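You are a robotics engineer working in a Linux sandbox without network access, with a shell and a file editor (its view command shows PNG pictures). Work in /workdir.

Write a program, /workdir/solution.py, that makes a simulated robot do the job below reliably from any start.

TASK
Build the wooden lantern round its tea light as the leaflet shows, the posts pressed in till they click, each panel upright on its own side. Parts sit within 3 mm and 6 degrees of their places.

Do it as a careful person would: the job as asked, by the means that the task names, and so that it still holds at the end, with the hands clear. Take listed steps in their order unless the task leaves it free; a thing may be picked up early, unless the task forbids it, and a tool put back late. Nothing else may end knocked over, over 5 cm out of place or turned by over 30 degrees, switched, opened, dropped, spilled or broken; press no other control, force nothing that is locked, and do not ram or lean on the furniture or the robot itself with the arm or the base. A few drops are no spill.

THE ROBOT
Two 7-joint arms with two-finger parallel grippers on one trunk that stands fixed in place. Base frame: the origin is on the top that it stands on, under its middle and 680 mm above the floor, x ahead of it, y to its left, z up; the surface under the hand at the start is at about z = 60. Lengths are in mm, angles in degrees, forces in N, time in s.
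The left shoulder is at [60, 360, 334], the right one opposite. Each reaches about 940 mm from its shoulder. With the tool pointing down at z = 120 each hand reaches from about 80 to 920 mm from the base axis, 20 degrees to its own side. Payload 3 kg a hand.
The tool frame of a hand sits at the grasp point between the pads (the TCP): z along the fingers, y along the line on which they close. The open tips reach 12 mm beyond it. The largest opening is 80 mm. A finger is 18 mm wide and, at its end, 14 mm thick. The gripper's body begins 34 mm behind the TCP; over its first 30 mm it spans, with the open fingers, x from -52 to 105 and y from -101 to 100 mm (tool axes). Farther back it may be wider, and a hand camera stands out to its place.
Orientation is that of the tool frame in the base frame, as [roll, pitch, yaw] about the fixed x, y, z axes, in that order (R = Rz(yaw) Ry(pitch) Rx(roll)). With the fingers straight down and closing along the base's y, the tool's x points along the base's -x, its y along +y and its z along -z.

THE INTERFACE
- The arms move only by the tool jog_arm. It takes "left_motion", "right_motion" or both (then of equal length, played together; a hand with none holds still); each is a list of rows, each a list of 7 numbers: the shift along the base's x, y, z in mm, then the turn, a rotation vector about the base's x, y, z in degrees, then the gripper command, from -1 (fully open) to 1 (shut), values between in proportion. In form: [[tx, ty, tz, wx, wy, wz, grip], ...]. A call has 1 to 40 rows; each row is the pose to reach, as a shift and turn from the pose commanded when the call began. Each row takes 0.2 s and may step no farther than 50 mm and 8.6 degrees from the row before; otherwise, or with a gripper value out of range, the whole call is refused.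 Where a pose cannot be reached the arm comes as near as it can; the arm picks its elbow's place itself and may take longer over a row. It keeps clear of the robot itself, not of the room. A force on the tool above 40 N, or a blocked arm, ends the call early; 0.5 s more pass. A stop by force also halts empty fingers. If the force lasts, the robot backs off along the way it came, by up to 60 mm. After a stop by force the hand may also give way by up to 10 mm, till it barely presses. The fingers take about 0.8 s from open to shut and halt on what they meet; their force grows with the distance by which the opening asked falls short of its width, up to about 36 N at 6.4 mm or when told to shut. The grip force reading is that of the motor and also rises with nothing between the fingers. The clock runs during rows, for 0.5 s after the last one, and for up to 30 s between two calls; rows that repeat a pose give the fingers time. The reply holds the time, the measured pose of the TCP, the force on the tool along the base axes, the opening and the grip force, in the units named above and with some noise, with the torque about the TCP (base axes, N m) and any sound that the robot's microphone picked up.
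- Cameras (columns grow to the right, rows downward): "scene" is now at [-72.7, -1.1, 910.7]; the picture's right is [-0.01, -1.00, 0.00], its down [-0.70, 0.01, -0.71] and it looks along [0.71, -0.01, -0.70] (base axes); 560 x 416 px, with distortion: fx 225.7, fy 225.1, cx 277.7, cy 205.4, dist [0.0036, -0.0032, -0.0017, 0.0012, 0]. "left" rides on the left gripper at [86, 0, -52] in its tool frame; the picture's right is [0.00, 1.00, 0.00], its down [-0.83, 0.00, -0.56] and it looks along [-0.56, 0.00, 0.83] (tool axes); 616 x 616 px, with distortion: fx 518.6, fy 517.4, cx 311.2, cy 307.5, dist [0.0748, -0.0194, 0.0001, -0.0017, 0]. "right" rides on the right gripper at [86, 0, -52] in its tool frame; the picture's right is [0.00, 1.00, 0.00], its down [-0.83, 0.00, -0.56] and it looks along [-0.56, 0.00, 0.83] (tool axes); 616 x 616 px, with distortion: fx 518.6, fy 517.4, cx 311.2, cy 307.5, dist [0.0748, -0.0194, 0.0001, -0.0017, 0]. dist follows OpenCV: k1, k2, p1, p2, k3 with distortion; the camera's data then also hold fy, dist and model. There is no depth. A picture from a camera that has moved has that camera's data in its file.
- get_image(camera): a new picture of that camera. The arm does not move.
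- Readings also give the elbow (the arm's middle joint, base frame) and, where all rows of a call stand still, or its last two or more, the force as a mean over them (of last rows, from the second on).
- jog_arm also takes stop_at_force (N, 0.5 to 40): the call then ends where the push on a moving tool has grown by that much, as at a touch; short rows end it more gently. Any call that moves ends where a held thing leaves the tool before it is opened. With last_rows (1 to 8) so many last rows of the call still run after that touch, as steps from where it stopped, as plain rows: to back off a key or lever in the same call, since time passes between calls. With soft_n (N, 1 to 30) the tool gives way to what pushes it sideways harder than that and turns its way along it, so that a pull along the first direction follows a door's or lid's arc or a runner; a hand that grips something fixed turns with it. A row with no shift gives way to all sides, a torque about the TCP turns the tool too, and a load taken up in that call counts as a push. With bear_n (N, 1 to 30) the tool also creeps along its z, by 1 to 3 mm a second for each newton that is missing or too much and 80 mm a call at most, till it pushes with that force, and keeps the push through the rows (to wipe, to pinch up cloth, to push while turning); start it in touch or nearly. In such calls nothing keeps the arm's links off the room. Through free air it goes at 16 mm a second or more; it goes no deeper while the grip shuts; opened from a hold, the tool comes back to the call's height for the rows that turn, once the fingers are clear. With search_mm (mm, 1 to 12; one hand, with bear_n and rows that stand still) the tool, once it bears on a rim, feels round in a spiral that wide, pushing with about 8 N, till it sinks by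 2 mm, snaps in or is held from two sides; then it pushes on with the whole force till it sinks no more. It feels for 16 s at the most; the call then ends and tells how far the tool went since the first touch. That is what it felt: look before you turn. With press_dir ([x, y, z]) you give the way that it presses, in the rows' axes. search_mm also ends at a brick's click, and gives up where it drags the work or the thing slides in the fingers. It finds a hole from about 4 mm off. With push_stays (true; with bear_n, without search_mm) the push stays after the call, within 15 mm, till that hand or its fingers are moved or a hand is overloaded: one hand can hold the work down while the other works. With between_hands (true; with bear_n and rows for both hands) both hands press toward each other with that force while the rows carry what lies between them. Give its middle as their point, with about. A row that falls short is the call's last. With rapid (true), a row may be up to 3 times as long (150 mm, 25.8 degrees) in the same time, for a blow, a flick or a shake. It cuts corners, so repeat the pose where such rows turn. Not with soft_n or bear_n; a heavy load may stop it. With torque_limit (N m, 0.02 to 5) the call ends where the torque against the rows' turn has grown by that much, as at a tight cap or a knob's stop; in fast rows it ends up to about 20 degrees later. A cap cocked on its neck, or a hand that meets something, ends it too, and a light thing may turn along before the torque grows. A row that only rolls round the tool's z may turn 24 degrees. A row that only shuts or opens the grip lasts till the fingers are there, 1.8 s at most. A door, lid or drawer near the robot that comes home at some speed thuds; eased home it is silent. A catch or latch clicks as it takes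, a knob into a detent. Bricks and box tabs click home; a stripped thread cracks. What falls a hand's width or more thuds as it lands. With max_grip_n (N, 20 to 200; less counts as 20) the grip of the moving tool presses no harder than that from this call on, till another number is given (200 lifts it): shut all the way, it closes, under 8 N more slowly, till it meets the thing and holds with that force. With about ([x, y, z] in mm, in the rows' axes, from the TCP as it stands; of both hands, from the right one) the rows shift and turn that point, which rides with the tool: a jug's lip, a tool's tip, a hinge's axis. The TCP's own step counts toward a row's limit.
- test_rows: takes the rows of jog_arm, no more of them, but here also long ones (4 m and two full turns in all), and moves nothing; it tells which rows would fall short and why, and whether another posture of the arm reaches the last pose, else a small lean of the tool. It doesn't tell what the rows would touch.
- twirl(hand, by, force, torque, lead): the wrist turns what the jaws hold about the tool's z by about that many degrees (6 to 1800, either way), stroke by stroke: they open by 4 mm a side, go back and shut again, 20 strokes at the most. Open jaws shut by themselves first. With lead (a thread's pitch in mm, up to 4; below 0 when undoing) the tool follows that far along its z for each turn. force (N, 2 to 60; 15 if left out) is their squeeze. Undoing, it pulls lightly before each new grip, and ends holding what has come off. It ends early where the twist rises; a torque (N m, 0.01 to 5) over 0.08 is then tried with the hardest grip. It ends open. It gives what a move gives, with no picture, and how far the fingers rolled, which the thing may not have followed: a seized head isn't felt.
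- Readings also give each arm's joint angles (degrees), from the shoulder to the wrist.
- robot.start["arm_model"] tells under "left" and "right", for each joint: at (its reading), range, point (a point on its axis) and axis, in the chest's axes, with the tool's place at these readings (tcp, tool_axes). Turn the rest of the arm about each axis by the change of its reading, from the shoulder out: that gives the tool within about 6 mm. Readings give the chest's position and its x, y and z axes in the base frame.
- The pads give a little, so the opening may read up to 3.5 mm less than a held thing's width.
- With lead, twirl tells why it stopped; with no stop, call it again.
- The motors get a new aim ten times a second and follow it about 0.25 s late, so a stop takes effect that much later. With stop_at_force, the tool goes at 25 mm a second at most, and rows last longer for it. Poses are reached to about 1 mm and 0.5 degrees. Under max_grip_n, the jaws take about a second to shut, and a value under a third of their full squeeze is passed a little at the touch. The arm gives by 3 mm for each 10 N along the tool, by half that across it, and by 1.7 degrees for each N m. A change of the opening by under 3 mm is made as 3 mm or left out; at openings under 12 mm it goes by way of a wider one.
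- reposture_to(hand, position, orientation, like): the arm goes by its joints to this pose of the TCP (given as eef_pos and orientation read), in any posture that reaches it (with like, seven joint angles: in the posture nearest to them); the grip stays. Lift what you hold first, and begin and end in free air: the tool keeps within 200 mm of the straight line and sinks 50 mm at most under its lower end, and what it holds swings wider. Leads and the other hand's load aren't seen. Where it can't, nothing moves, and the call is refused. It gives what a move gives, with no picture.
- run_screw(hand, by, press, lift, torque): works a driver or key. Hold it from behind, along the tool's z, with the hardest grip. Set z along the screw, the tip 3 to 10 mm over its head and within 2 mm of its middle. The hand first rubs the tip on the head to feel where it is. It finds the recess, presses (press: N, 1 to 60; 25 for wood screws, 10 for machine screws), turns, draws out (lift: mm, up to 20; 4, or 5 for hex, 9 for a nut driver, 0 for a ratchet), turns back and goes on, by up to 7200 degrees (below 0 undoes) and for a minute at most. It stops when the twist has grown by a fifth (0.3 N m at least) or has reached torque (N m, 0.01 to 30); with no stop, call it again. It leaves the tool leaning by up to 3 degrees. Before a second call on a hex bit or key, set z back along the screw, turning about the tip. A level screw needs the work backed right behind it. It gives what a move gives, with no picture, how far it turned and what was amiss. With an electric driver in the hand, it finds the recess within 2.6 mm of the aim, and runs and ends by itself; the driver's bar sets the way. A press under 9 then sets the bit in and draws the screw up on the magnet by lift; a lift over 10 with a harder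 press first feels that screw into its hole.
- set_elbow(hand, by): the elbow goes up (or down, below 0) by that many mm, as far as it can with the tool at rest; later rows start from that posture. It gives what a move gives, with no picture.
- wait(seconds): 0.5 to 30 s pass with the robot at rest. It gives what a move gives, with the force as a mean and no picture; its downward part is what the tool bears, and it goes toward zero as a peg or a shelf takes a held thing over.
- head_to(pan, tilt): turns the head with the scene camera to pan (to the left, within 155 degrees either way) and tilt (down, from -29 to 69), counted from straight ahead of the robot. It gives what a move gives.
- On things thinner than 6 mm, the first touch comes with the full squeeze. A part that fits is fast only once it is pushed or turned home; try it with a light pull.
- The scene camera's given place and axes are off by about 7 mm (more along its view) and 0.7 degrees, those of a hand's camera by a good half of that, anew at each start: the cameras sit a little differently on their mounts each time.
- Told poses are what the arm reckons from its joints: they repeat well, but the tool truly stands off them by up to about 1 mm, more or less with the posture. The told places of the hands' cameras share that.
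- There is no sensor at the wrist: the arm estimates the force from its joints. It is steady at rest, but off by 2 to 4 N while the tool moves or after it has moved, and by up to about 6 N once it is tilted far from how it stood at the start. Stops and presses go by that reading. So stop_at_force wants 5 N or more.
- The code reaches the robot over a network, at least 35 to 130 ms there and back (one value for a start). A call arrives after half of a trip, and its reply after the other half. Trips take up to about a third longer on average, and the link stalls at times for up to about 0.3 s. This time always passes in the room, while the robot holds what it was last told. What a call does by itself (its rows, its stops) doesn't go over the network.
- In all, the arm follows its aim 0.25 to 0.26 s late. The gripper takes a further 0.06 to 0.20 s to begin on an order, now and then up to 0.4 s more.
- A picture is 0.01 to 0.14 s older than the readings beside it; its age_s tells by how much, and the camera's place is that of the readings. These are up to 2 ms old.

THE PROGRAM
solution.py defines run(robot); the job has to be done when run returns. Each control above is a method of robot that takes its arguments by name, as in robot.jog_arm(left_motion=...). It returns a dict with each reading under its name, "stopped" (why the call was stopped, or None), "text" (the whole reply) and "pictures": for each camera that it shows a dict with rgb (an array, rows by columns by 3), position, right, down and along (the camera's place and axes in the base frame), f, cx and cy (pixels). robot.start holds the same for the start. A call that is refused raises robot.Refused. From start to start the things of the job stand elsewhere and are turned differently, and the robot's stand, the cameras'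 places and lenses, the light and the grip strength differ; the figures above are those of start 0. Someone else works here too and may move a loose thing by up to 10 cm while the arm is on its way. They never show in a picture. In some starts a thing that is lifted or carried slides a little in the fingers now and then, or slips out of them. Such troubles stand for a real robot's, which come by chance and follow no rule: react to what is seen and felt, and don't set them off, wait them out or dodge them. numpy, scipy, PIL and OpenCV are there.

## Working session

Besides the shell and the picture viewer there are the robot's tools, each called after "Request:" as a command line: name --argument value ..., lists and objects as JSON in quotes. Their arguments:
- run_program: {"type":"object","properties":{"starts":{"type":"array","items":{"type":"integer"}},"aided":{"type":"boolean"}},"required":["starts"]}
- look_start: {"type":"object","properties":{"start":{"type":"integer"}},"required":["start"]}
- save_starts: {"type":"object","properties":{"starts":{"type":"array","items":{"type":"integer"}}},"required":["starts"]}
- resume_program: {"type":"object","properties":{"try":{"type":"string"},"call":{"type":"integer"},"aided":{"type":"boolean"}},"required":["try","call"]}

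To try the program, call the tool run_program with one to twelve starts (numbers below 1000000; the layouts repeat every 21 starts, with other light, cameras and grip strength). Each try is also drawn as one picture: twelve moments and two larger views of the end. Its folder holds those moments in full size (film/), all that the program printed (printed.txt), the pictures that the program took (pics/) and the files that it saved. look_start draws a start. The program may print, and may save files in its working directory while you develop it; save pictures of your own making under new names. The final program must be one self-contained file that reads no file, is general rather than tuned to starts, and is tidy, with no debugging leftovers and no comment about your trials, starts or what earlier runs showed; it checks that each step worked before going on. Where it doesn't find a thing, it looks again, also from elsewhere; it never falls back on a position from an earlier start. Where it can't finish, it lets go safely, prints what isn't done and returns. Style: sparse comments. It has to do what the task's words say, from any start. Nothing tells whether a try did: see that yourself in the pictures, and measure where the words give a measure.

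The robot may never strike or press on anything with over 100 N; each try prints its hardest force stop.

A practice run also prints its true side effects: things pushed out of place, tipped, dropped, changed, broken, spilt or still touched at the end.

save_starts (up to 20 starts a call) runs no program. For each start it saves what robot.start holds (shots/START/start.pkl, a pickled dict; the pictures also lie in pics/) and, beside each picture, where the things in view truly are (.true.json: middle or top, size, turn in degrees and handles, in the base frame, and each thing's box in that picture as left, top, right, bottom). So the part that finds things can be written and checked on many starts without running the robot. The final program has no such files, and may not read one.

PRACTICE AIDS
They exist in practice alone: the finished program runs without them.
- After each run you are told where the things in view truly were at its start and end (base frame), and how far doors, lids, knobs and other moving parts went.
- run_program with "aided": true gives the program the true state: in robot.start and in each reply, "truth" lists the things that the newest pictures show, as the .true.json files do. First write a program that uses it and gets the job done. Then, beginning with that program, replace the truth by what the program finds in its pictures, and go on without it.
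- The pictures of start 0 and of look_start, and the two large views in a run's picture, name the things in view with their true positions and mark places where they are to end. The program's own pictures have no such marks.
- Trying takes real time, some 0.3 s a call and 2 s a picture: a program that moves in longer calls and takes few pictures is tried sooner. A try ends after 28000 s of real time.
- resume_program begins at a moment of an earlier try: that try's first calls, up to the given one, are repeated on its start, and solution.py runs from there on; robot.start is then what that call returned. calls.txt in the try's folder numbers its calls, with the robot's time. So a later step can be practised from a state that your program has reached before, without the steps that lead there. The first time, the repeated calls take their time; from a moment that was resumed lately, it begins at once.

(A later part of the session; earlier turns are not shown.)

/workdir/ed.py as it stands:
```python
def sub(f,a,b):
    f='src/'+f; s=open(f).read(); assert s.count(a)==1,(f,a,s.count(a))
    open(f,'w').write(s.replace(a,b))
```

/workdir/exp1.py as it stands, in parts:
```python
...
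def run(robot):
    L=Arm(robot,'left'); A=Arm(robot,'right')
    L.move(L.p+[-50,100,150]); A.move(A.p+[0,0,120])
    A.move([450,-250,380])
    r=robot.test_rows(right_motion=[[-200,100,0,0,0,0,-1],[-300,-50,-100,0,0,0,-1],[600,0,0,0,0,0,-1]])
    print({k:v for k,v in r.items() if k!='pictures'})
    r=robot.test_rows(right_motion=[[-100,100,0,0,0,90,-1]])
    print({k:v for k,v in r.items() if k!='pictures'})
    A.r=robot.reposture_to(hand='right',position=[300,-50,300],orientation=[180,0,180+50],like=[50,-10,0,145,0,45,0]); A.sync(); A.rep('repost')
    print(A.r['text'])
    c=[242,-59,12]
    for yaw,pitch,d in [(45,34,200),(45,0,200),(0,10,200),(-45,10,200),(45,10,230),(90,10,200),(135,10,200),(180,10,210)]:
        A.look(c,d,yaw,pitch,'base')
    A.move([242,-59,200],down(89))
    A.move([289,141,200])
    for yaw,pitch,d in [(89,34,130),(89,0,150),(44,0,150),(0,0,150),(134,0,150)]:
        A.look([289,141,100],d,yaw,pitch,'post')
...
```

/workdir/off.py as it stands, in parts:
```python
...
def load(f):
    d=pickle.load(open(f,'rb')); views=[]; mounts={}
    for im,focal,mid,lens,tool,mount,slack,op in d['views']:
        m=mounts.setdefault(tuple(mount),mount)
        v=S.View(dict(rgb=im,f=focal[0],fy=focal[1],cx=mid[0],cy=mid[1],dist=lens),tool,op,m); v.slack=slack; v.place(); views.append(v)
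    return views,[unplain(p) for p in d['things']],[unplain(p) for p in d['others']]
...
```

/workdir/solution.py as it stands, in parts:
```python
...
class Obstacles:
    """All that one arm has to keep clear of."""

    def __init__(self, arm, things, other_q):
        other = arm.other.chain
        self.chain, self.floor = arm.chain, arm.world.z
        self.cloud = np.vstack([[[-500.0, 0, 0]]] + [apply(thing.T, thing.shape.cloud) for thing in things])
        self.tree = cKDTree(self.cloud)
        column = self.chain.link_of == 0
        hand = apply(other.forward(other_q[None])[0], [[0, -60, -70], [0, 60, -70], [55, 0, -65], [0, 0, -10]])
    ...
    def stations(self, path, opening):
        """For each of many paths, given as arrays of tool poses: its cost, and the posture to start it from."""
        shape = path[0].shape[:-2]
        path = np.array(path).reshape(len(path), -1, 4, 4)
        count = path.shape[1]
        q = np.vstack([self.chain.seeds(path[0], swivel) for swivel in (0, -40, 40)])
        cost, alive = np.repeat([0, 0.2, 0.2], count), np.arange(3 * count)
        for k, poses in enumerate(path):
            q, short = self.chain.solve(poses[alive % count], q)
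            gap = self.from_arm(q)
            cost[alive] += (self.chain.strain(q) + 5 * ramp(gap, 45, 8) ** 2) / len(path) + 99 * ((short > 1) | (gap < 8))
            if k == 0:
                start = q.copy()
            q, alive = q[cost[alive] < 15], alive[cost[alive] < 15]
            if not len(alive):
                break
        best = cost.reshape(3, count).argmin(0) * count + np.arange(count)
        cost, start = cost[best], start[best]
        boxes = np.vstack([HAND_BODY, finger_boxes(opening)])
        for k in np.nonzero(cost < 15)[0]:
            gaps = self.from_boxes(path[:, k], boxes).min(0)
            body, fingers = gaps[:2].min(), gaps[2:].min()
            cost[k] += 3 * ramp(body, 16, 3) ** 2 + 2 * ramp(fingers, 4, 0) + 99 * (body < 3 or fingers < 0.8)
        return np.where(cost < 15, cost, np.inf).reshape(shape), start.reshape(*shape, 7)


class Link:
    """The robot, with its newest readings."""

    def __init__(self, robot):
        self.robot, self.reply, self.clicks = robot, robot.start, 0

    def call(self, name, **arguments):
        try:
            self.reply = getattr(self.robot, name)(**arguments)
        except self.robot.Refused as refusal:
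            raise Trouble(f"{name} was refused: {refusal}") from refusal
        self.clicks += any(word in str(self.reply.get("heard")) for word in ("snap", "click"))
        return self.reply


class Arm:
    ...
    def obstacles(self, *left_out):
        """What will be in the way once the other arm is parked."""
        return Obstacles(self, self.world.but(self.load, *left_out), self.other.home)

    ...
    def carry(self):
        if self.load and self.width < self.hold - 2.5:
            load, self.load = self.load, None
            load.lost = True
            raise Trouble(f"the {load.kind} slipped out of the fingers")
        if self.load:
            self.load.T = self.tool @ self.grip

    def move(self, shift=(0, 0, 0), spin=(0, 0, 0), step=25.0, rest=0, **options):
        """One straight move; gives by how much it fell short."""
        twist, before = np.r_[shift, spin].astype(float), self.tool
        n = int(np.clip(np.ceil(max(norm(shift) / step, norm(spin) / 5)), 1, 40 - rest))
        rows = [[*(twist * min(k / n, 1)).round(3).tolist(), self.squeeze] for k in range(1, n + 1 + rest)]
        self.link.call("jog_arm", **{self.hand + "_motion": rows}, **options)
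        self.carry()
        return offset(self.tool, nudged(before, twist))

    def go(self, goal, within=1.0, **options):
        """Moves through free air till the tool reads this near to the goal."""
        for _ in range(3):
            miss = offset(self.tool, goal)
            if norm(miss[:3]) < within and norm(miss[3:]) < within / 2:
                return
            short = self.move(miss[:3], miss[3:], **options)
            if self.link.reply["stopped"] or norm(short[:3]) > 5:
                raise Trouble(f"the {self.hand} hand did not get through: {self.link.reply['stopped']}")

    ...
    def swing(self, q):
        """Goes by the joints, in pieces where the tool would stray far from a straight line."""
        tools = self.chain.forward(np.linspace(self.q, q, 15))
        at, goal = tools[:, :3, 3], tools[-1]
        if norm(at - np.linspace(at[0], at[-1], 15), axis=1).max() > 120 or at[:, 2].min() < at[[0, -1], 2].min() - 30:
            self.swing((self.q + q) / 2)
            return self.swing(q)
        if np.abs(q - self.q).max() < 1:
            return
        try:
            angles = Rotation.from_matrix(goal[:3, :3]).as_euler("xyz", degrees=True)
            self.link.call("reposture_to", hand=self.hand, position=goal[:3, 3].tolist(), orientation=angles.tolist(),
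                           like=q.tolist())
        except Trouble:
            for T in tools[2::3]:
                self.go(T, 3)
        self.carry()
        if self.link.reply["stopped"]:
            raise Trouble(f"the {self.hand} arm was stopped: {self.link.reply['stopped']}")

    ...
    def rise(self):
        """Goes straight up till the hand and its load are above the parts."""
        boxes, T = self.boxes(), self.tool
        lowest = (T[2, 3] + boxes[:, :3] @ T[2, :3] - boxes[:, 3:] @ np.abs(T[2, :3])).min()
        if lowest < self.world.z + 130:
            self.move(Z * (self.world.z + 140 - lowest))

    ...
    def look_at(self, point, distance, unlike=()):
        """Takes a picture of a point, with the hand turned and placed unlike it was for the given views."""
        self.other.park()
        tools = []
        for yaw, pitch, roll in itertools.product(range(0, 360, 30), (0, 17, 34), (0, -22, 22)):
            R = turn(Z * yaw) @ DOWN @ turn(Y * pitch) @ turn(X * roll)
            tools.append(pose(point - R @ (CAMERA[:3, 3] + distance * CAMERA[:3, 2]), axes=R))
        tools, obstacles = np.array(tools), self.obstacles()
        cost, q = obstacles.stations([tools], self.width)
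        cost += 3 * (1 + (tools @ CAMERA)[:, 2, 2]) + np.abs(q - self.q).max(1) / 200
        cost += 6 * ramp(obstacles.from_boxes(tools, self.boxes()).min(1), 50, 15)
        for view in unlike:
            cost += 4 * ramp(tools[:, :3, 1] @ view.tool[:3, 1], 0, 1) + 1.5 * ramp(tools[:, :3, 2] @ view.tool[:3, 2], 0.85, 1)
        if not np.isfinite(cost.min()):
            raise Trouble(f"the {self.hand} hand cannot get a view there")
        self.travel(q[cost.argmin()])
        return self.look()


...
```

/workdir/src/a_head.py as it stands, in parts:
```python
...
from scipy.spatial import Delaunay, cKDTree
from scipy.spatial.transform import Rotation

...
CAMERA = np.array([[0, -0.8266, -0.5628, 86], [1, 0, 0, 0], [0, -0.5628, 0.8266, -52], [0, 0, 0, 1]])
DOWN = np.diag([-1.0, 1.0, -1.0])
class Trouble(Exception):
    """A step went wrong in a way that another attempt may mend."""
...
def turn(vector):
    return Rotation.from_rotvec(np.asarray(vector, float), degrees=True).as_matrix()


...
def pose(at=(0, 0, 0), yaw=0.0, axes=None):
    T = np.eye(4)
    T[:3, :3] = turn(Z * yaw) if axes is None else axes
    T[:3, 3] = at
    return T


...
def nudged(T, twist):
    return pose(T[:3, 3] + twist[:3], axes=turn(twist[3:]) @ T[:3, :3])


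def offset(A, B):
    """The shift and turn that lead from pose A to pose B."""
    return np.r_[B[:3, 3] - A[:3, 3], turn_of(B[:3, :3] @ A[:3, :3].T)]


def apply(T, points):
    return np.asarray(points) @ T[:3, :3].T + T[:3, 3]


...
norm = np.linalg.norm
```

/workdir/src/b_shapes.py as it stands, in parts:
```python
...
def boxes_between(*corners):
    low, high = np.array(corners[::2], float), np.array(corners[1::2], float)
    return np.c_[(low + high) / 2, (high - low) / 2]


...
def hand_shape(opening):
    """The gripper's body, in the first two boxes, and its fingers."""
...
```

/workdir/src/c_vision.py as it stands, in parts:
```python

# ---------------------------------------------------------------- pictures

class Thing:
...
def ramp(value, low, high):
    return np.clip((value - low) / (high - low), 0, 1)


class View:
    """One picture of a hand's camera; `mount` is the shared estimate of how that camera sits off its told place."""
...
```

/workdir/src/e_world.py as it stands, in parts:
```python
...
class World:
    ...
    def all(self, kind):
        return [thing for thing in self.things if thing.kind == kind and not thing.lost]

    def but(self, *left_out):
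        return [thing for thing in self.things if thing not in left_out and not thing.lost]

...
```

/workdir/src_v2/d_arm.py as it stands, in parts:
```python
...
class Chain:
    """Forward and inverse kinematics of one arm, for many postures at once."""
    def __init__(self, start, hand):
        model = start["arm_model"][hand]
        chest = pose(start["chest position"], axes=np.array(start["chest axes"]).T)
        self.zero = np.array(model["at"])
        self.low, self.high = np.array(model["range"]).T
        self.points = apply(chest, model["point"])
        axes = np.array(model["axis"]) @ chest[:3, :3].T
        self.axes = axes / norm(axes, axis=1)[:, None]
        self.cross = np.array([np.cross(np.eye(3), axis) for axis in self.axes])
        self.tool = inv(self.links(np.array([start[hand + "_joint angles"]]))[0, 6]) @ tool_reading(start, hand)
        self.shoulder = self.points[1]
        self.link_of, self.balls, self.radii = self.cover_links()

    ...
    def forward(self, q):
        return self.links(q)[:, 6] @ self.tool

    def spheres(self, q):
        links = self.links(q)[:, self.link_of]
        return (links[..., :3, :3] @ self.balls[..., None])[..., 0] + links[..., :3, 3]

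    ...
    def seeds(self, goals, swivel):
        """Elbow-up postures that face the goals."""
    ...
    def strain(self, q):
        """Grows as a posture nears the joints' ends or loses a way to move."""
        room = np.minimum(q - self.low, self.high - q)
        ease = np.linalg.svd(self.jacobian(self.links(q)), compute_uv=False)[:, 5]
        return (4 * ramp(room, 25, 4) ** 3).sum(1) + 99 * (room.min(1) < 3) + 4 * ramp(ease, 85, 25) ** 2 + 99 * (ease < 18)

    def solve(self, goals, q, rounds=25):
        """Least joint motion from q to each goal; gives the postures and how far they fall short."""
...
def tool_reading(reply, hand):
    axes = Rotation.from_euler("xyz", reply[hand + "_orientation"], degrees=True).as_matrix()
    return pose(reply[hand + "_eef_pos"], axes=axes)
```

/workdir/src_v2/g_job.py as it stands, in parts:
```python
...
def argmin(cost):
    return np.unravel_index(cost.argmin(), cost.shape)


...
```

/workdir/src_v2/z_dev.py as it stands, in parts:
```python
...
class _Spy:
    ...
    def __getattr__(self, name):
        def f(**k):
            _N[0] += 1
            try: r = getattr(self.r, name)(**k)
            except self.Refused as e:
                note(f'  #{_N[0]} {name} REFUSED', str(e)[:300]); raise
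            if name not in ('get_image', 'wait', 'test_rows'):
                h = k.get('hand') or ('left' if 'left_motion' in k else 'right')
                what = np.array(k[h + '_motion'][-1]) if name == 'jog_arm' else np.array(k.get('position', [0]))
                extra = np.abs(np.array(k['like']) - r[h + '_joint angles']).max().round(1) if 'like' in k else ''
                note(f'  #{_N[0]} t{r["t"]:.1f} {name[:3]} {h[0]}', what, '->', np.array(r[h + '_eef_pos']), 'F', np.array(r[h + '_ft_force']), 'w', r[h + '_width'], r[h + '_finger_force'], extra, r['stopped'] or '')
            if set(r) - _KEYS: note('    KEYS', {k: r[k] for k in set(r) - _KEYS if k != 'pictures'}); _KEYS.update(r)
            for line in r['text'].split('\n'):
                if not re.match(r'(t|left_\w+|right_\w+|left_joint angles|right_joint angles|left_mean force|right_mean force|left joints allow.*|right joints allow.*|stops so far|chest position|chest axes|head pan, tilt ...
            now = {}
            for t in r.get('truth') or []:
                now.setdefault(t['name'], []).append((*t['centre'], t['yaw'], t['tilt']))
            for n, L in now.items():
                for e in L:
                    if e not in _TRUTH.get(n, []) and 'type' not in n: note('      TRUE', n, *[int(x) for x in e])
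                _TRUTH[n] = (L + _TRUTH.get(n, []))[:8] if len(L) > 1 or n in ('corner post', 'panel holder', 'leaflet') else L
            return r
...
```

```bash
cd /workdir && cat > src/f_motion.py <<'EOF'


# ---------------------------------------------------------------- moving the arms

MAST = np.array([[0, 0, 20, 62], [0, 0, 90, 62], [0, 0, 160, 55], *[[-30, 0, z, 45] for z in range(220, 900, 60)]])
JOINT_WEIGHTS = np.array([1.5, 1.5, 1, 1, 0.5, 0.5, 0.4])


class Obstacles:
    """All that one arm has to keep clear of."""

    def __init__(self, arm, things, other_q):
        other, column = arm.other.chain, arm.chain.link_of == 0
        hand = Thing("hand", other.forward(other_q[None])[0], arm.other.shape)
        self.chain, self.floor = arm.chain, arm.world.z
        self.cloud = np.vstack([apply(thing.T, thing.shape.cloud) for thing in [*things, hand]])
        self.tree = cKDTree(self.cloud)
        self.balls = np.vstack([MAST[:, :3], other.spheres(other_q[None])[0], self.chain.balls[column]])
        self.radii = np.r_[MAST[:, 3], other.radii, self.chain.radii[column]]

    def from_boxes(self, tools, boxes):
        """For each tool pose and each box that rides on the tool: the gap to the nearest obstacle, up to 50 mm."""
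        centres, radii = np.vstack([self.cloud, self.balls]), np.r_[np.zeros(len(self.cloud)), self.radii]
        low, high = (boxes[:, :3] - boxes[:, 3:]).min(0) - 50, (boxes[:, :3] + boxes[:, 3:]).max(0) + 50
        gaps = np.minimum(50, tools[:, 2, :3] @ boxes[:, :3].T - np.abs(tools[:, 2, :3]) @ boxes[:, 3:].T
                          + tools[:, 2, 3:] - self.floor)
        centres, bounds = np.ascontiguousarray(centres.T), (high - low)[:, None] / 2 + radii
        for gap, T in zip(gaps, tools):
            local = T[:3, :3].T @ (centres - T[:3, 3:])
            near = (np.abs(local - (low + high)[:, None] / 2) < bounds).all(0)
            outside = np.maximum(np.abs(local[:, near] - boxes[:, :3, None]) - boxes[:, 3:, None], 0)
            gap[:] = np.minimum(gap, (norm(outside, axis=1) - radii[near]).min(1, initial=50))
        return gaps

    def from_arm(self, q):
        moving = self.chain.link_of > 0
        centres, radii = self.chain.spheres(q)[:, moving], self.chain.radii[moving]
        gaps = np.minimum(self.tree.query(centres, distance_upper_bound=130)[0], centres[..., 2] - self.floor)
        robot = cdist(centres.reshape(-1, 3), self.balls).reshape(len(q), len(radii), -1) - self.radii
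        robot[:, self.chain.link_of[moving] < 4, -4:] = np.inf
        return (np.minimum(gaps, robot.min(2)) - radii).min(1)

    def from_all(self, q, boxes):
        return np.minimum(self.from_boxes(self.chain.forward(q), boxes).min(1), self.from_arm(q))

    def stations(self, path, opening):
        """For each of many paths, given as arrays of tool poses: its cost, and the posture to start it from."""
        shape = path[0].shape[:-2]
        path, opening = np.array(path).reshape(len(path), -1, 4, 4), np.broadcast_to(opening, shape).ravel()
        count = path.shape[1]
        q = np.vstack([self.chain.seeds(path[0], swivel) for swivel in (0, -40, 40)])
        cost, alive = np.repeat([0, 0.2, 0.2], count), np.arange(3 * count)
        for k, poses in enumerate(path):
            q, short = self.chain.solve(poses[alive % count], q)
            gap = self.from_arm(q)
            cost[alive] += (self.chain.strain(q) + 5 * ramp(gap, 45, 8) ** 2) / len(path) + 99 * ((short > 1) | (gap < 8))
            if k == 0:
                start = q.copy()
            q, alive = q[cost[alive] < 15], alive[cost[alive] < 15]
            if not len(alive):
                break
        best = cost.reshape(3, count).argmin(0) * count + np.arange(count)
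        cost, start = cost[best], start[best]
        for k in np.nonzero(cost < 15)[0]:
            gaps = self.from_boxes(path[:, k], hand_shape(round(opening[k])).boxes).min(0)
            body, fingers = gaps[:2].min(), gaps[2:].min()
            cost[k] += 3 * ramp(body, 16, 3) ** 2 + 2 * ramp(fingers, 4, 0) + 99 * (body < 3 or fingers < 0.8)
        return np.where(cost < 15, cost, np.inf).reshape(shape), start.reshape(*shape, 7)

    def waypoints(self, ends, boxes):
        """Free postures above and between two postures."""
        chain, rng = self.chain, np.random.default_rng(0)
        moves = list(itertools.product((0, 1), (40, 100, 170, 250), (0, 0.1, 0.25)))
        tools = chain.forward(ends[[end for end, _, _ in moves]])
        for T, (_, rise, inward) in zip(tools, moves):
            T[:3, 3] += rise * Z + inward * (chain.shoulder - T[:3, 3]) * [1, 1, 0]
        raised = chain.solve(tools, ends[[end for end, _, _ in moves]])[0]
        pairs = raised[rng.integers(len(raised), size=(2, 500))]
        strewn = pairs[0] + rng.random((500, 1)) * (pairs[1] - pairs[0]) + rng.normal(size=(500, 7)) * 22
        at = chain.forward(strewn)[:, :3, 3]
        strewn = strewn[(at[:, 0] > 200) & (at[:, 0] < 800) & (np.abs(at[:, 1]) < 620) & (at[:, 2] < self.floor + 620)]
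        strewn = strewn[(chain.strain(strewn) < 8) & (self.from_all(strewn, boxes) > 28)]
        return np.vstack([raised[chain.strain(raised) < 20], strewn[:90]])

    def route(self, start, goal, boxes):
        """Postures that lead from start to goal with as much room as can be had."""
        nodes = ends = np.array([start, goal])
        at_ends = self.from_all(ends, boxes)

        @functools.cache
        def room(i, j):
            q = np.linspace(nodes[i], nodes[j], 2 + int(np.abs((nodes[j] - nodes[i]) * JOINT_WEIGHTS).max() / 3))
            gaps = self.from_all(q, boxes)
            excused = gaps > (at_ends - 2 + 0.6 * np.abs((q[:, None] - ends) * JOINT_WEIGHTS).max(2)).min(1)
            return gaps[~excused].min(initial=50)

        if room(0, 1) > 28:
            return [goal]
        nodes = np.vstack([ends, self.waypoints(ends, boxes)])
        for needed in 28, 15, 8:
            lengths = cdist(nodes * JOINT_WEIGHTS, nodes * JOINT_WEIGHTS) + 25
            for _ in range(250):
                after, way = dijkstra(lengths, indices=1, return_predecessors=True)[1], [0]
                if after[0] < 0:
                    break
                while way[-1] != 1 and room(*sorted((way[-1], after[way[-1]]))) > needed:
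                    way.append(after[way[-1]])
                if way[-1] == 1:
                    return nodes[way[1:]]
                lengths[way[-1], after[way[-1]]] = lengths[after[way[-1]], way[-1]] = 0
        raise Trouble("there is no clear way for the arm")


class Link:
    """The robot, with its newest readings."""

    def __init__(self, robot):
        self.robot, self.reply, self.clicks = robot, robot.start, 0

    def call(self, name, **arguments):
        try:
            self.reply = getattr(self.robot, name)(**arguments)
        except self.robot.Refused as refusal:
            raise Trouble(f"{name} was refused: {refusal}") from refusal
        self.clicks += any(word in str(self.reply.get("heard")) for word in ("snap", "click"))
        return self.reply


class Arm:
    def __init__(self, link, hand, world):
        self.link, self.hand, self.world = link, hand, world
        self.chain = Chain(link.reply, hand)
        self.side = np.sign(self.chain.shoulder[1])
        self.mount, self.squeeze = np.zeros(6), -1.0
        self.home = self.posture(pose([412, self.side * 607, 480], axes=DOWN))
        self.other = self.load = self.grip = self.hold = None

    @property
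    def tool(self):
        return tool_reading(self.link.reply, self.hand)

    @property
    def q(self):
        return np.array(self.link.reply[self.hand + "_joint angles"], float)

    @property
    def width(self):
        return self.link.reply[self.hand + "_width"]

    @property
    def force(self):
        return np.array(self.link.reply[self.hand + "_ft_force"])

    @property
    def shape(self):
        return hand_shape(round(self.width))

    def obstacles(self, *left_out):
        """What will be in the way once the other arm is parked."""
        return Obstacles(self, self.world.but(self.load, self.other.load, *left_out), self.other.home)

    def surroundings(self):
        return Obstacles(self, self.world.but(self.load), self.other.q)

    def boxes(self):
        if not self.load:
            return self.shape.boxes
        points = apply(self.grip, self.load.shape.cloud)
        return np.vstack([self.shape.boxes, boxes_between(points.min(0), points.max(0))])

    def carry(self):
        if self.load:
            self.load.T = self.tool @ self.grip
        for arm in self, self.other:
            if arm.load and arm.width < arm.hold - 2.5:
                load, arm.load = arm.load, None
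                load.lost = load.fallen = True
                raise Trouble(f"the {load.kind} slipped out of the fingers")

    def move(self, shift=(0, 0, 0), spin=(0, 0, 0), step=25.0, rest=0, **options):
        """One straight move; gives by how much it fell short."""
        twist, before = np.r_[shift, spin].astype(float), self.tool
        n = int(np.clip(np.ceil(max(norm(shift) / step, norm(spin) / 5)), 1, 40 - rest))
        rows = [[*(twist * min(k / n, 1)).round(3).tolist(), self.squeeze] for k in range(1, n + 1 + rest)]
        self.link.call("jog_arm", **{self.hand + "_motion": rows}, **options)
        self.carry()
        return offset(self.tool, nudged(before, twist))

    def go(self, goal, within=2.0, step=5.0):
        """Moves through free air, stopping at any touch, till the tool reads this near to the goal."""
        for _ in range(3):
            miss = offset(self.tool, goal)
            if norm(miss[:3]) < within and norm(miss[3:]) < within / 2:
                return
            short = self.move(miss[:3], miss[3:], step, stop_at_force=10)
            if self.link.reply["stopped"] or norm(short[:3]) > 5:
                raise Trouble(f"the {self.hand} hand did not get through: {self.link.reply['stopped']}")

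    def open(self, opening):
        self.squeeze = 1 - min(opening, 80) / 40
        if abs(self.width - min(opening, 80)) > 1:
            self.move()

    def shut(self):
        self.squeeze = 1.0
        self.move(rest=2)

    def let_go(self):
        self.load = None
        self.open(self.width + 15)

    def look(self):
        self.link.call("wait", seconds=0.5)
        self.carry()
        picture = self.link.robot.get_image(camera=self.hand)["pictures"][self.hand]
        return View(picture, self.tool, self.width, self.mount)

    def swing(self, q):
        """Goes by the joints, in pieces where the tool would stray far from a straight line."""
        tools, sweep = self.chain.forward(np.linspace(self.q, q, 15)), np.abs(q - self.q).max()
        at, goal = tools[:, :3, 3], tools[-1]
        strays = norm(at - np.linspace(at[0], at[-1], 15), axis=1).max() > 120 or at[:, 2].min() < at[[0, -1], 2].min() - 30
        if strays or sweep > 170:
            self.swing((self.q + q) / 2)
            return self.swing(q)
        if sweep < 1:
            return
        try:
            angles = Rotation.from_matrix(goal[:3, :3]).as_euler("xyz", degrees=True)
            self.link.call("reposture_to", hand=self.hand, position=goal[:3, 3].tolist(), orientation=angles.tolist(),
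                           like=q.tolist())
        except Trouble:
            for T in tools[2::3]:
                self.go(T, 4, 25)
        self.carry()
        if self.link.reply["stopped"]:
            raise Trouble(f"the {self.hand} arm was stopped: {self.link.reply['stopped']}")

    def travel(self, goal):
        for q in self.surroundings().route(self.q, goal, self.boxes()):
            self.swing(q)

    def rise(self):
        """Goes straight up till the hand and its load are above the parts."""
        boxes, T = self.boxes(), self.tool
        lowest = (T[2, 3] + boxes[:, :3] @ T[2, :3] - boxes[:, 3:] @ np.abs(T[2, :3])).min()
        if lowest < self.world.z + 130:
            self.move(Z * (self.world.z + 140 - lowest), step=12)

    def withdraw(self, by=60):
        self.move(-by * self.tool[:3, 2], step=5, stop_at_force=10)

    def posture(self, T):
        return self.chain.solve(T[None], self.chain.seeds(T[None], 0), 40)[0][0]

    def park(self):
        if np.abs(self.q - self.home).max() > 8:
            self.travel(self.home)

    def viewpoint(self, point, distance, unlike):
        """The cost and posture of the best view of a point, with the hand turned unlike it was for the given views."""
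        tools = []
        for yaw, pitch, roll in itertools.product(range(0, 360, 30), (0, 17, 34), (0, -22, 22)):
            R = turn(Z * yaw) @ DOWN @ turn(Y * pitch) @ turn(X * roll)
            tools.append(pose(point - R @ (CAMERA[:3, 3] + distance * CAMERA[:3, 2]), axes=R))
        tools, obstacles = np.array(tools), self.obstacles()
        sights = (tools @ CAMERA)[:, :3, 2]
        cost, q = obstacles.stations([tools], self.width)
        cost += 3 * (1 + sights[:, 2]) + np.abs(q - self.q).max(1) / 200
        cost += 9 * ramp(obstacles.from_boxes(tools, self.boxes()).min(1), 50, 15)
        sight_lines = point - sights[:, None] * np.linspace(70, distance, 12)[:, None]
        cost += 6 * (obstacles.tree.query(sight_lines)[0].min(1) < 15)
        for view in unlike:
            cost += 2 * ramp(tools[:, :3, 1] @ view.tool[:3, 1], 0, 1) + 3 * ramp(sights @ view.T[:3, 2], 0.75, 1)
        return cost.min(), q[cost.argmin()]

    def look_at(self, point, distance, unlike=()):
        self.other.park()
        cost, q = self.viewpoint(point, distance, unlike)
        if not np.isfinite(cost):
            raise Trouble(f"the {self.hand} hand cannot get a view there")
        self.travel(q)
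        return self.look()
EOF
python - <<'EOF'
from ed import sub
sub('a_head.py',"from scipy.spatial.transform","from scipy.spatial.distance import cdist\nfrom scipy.spatial.transform")
EOF
cat t10.py; python -c "import scipy,numpy,sys;print(scipy.__version__,numpy.__version__,sys.version)"
```

```text
from off import *
from multiprocessing import Pool
def one(f):
    views,things,_=load(f); w=S.World(); w.z=[t for t in things if t.kind=='base'][0].at[2]; sc=[]
    S.note=lambda *a: sc.append(a[2]-0.02)
    w.things=[S.Thing(k,S.pose()) for k in S.KIT]
    for t in w.things: t.lost=True
    w.find_lost(views)
    err=[min(np.linalg.norm(t.at-o.at) for o in things if o.kind==t.kind) for t in w.things]
    return f.split('/')[1]+' '+' '.join(f'{t.kind[:2]}{s*100:.0f}'+('!' if e>2 else '') for t,s,e in zip(w.things,sc,err))
with Pool(2) as p:
    for r in p.imap(one,sorted(glob.glob('runs/01[34]_start*/k001_survey.pkl'))): print(r)
1.16.1 2.3.5 3.13.15 (main, Aug  5 2026, 12:25:43) [GCC 15.3.0]
```

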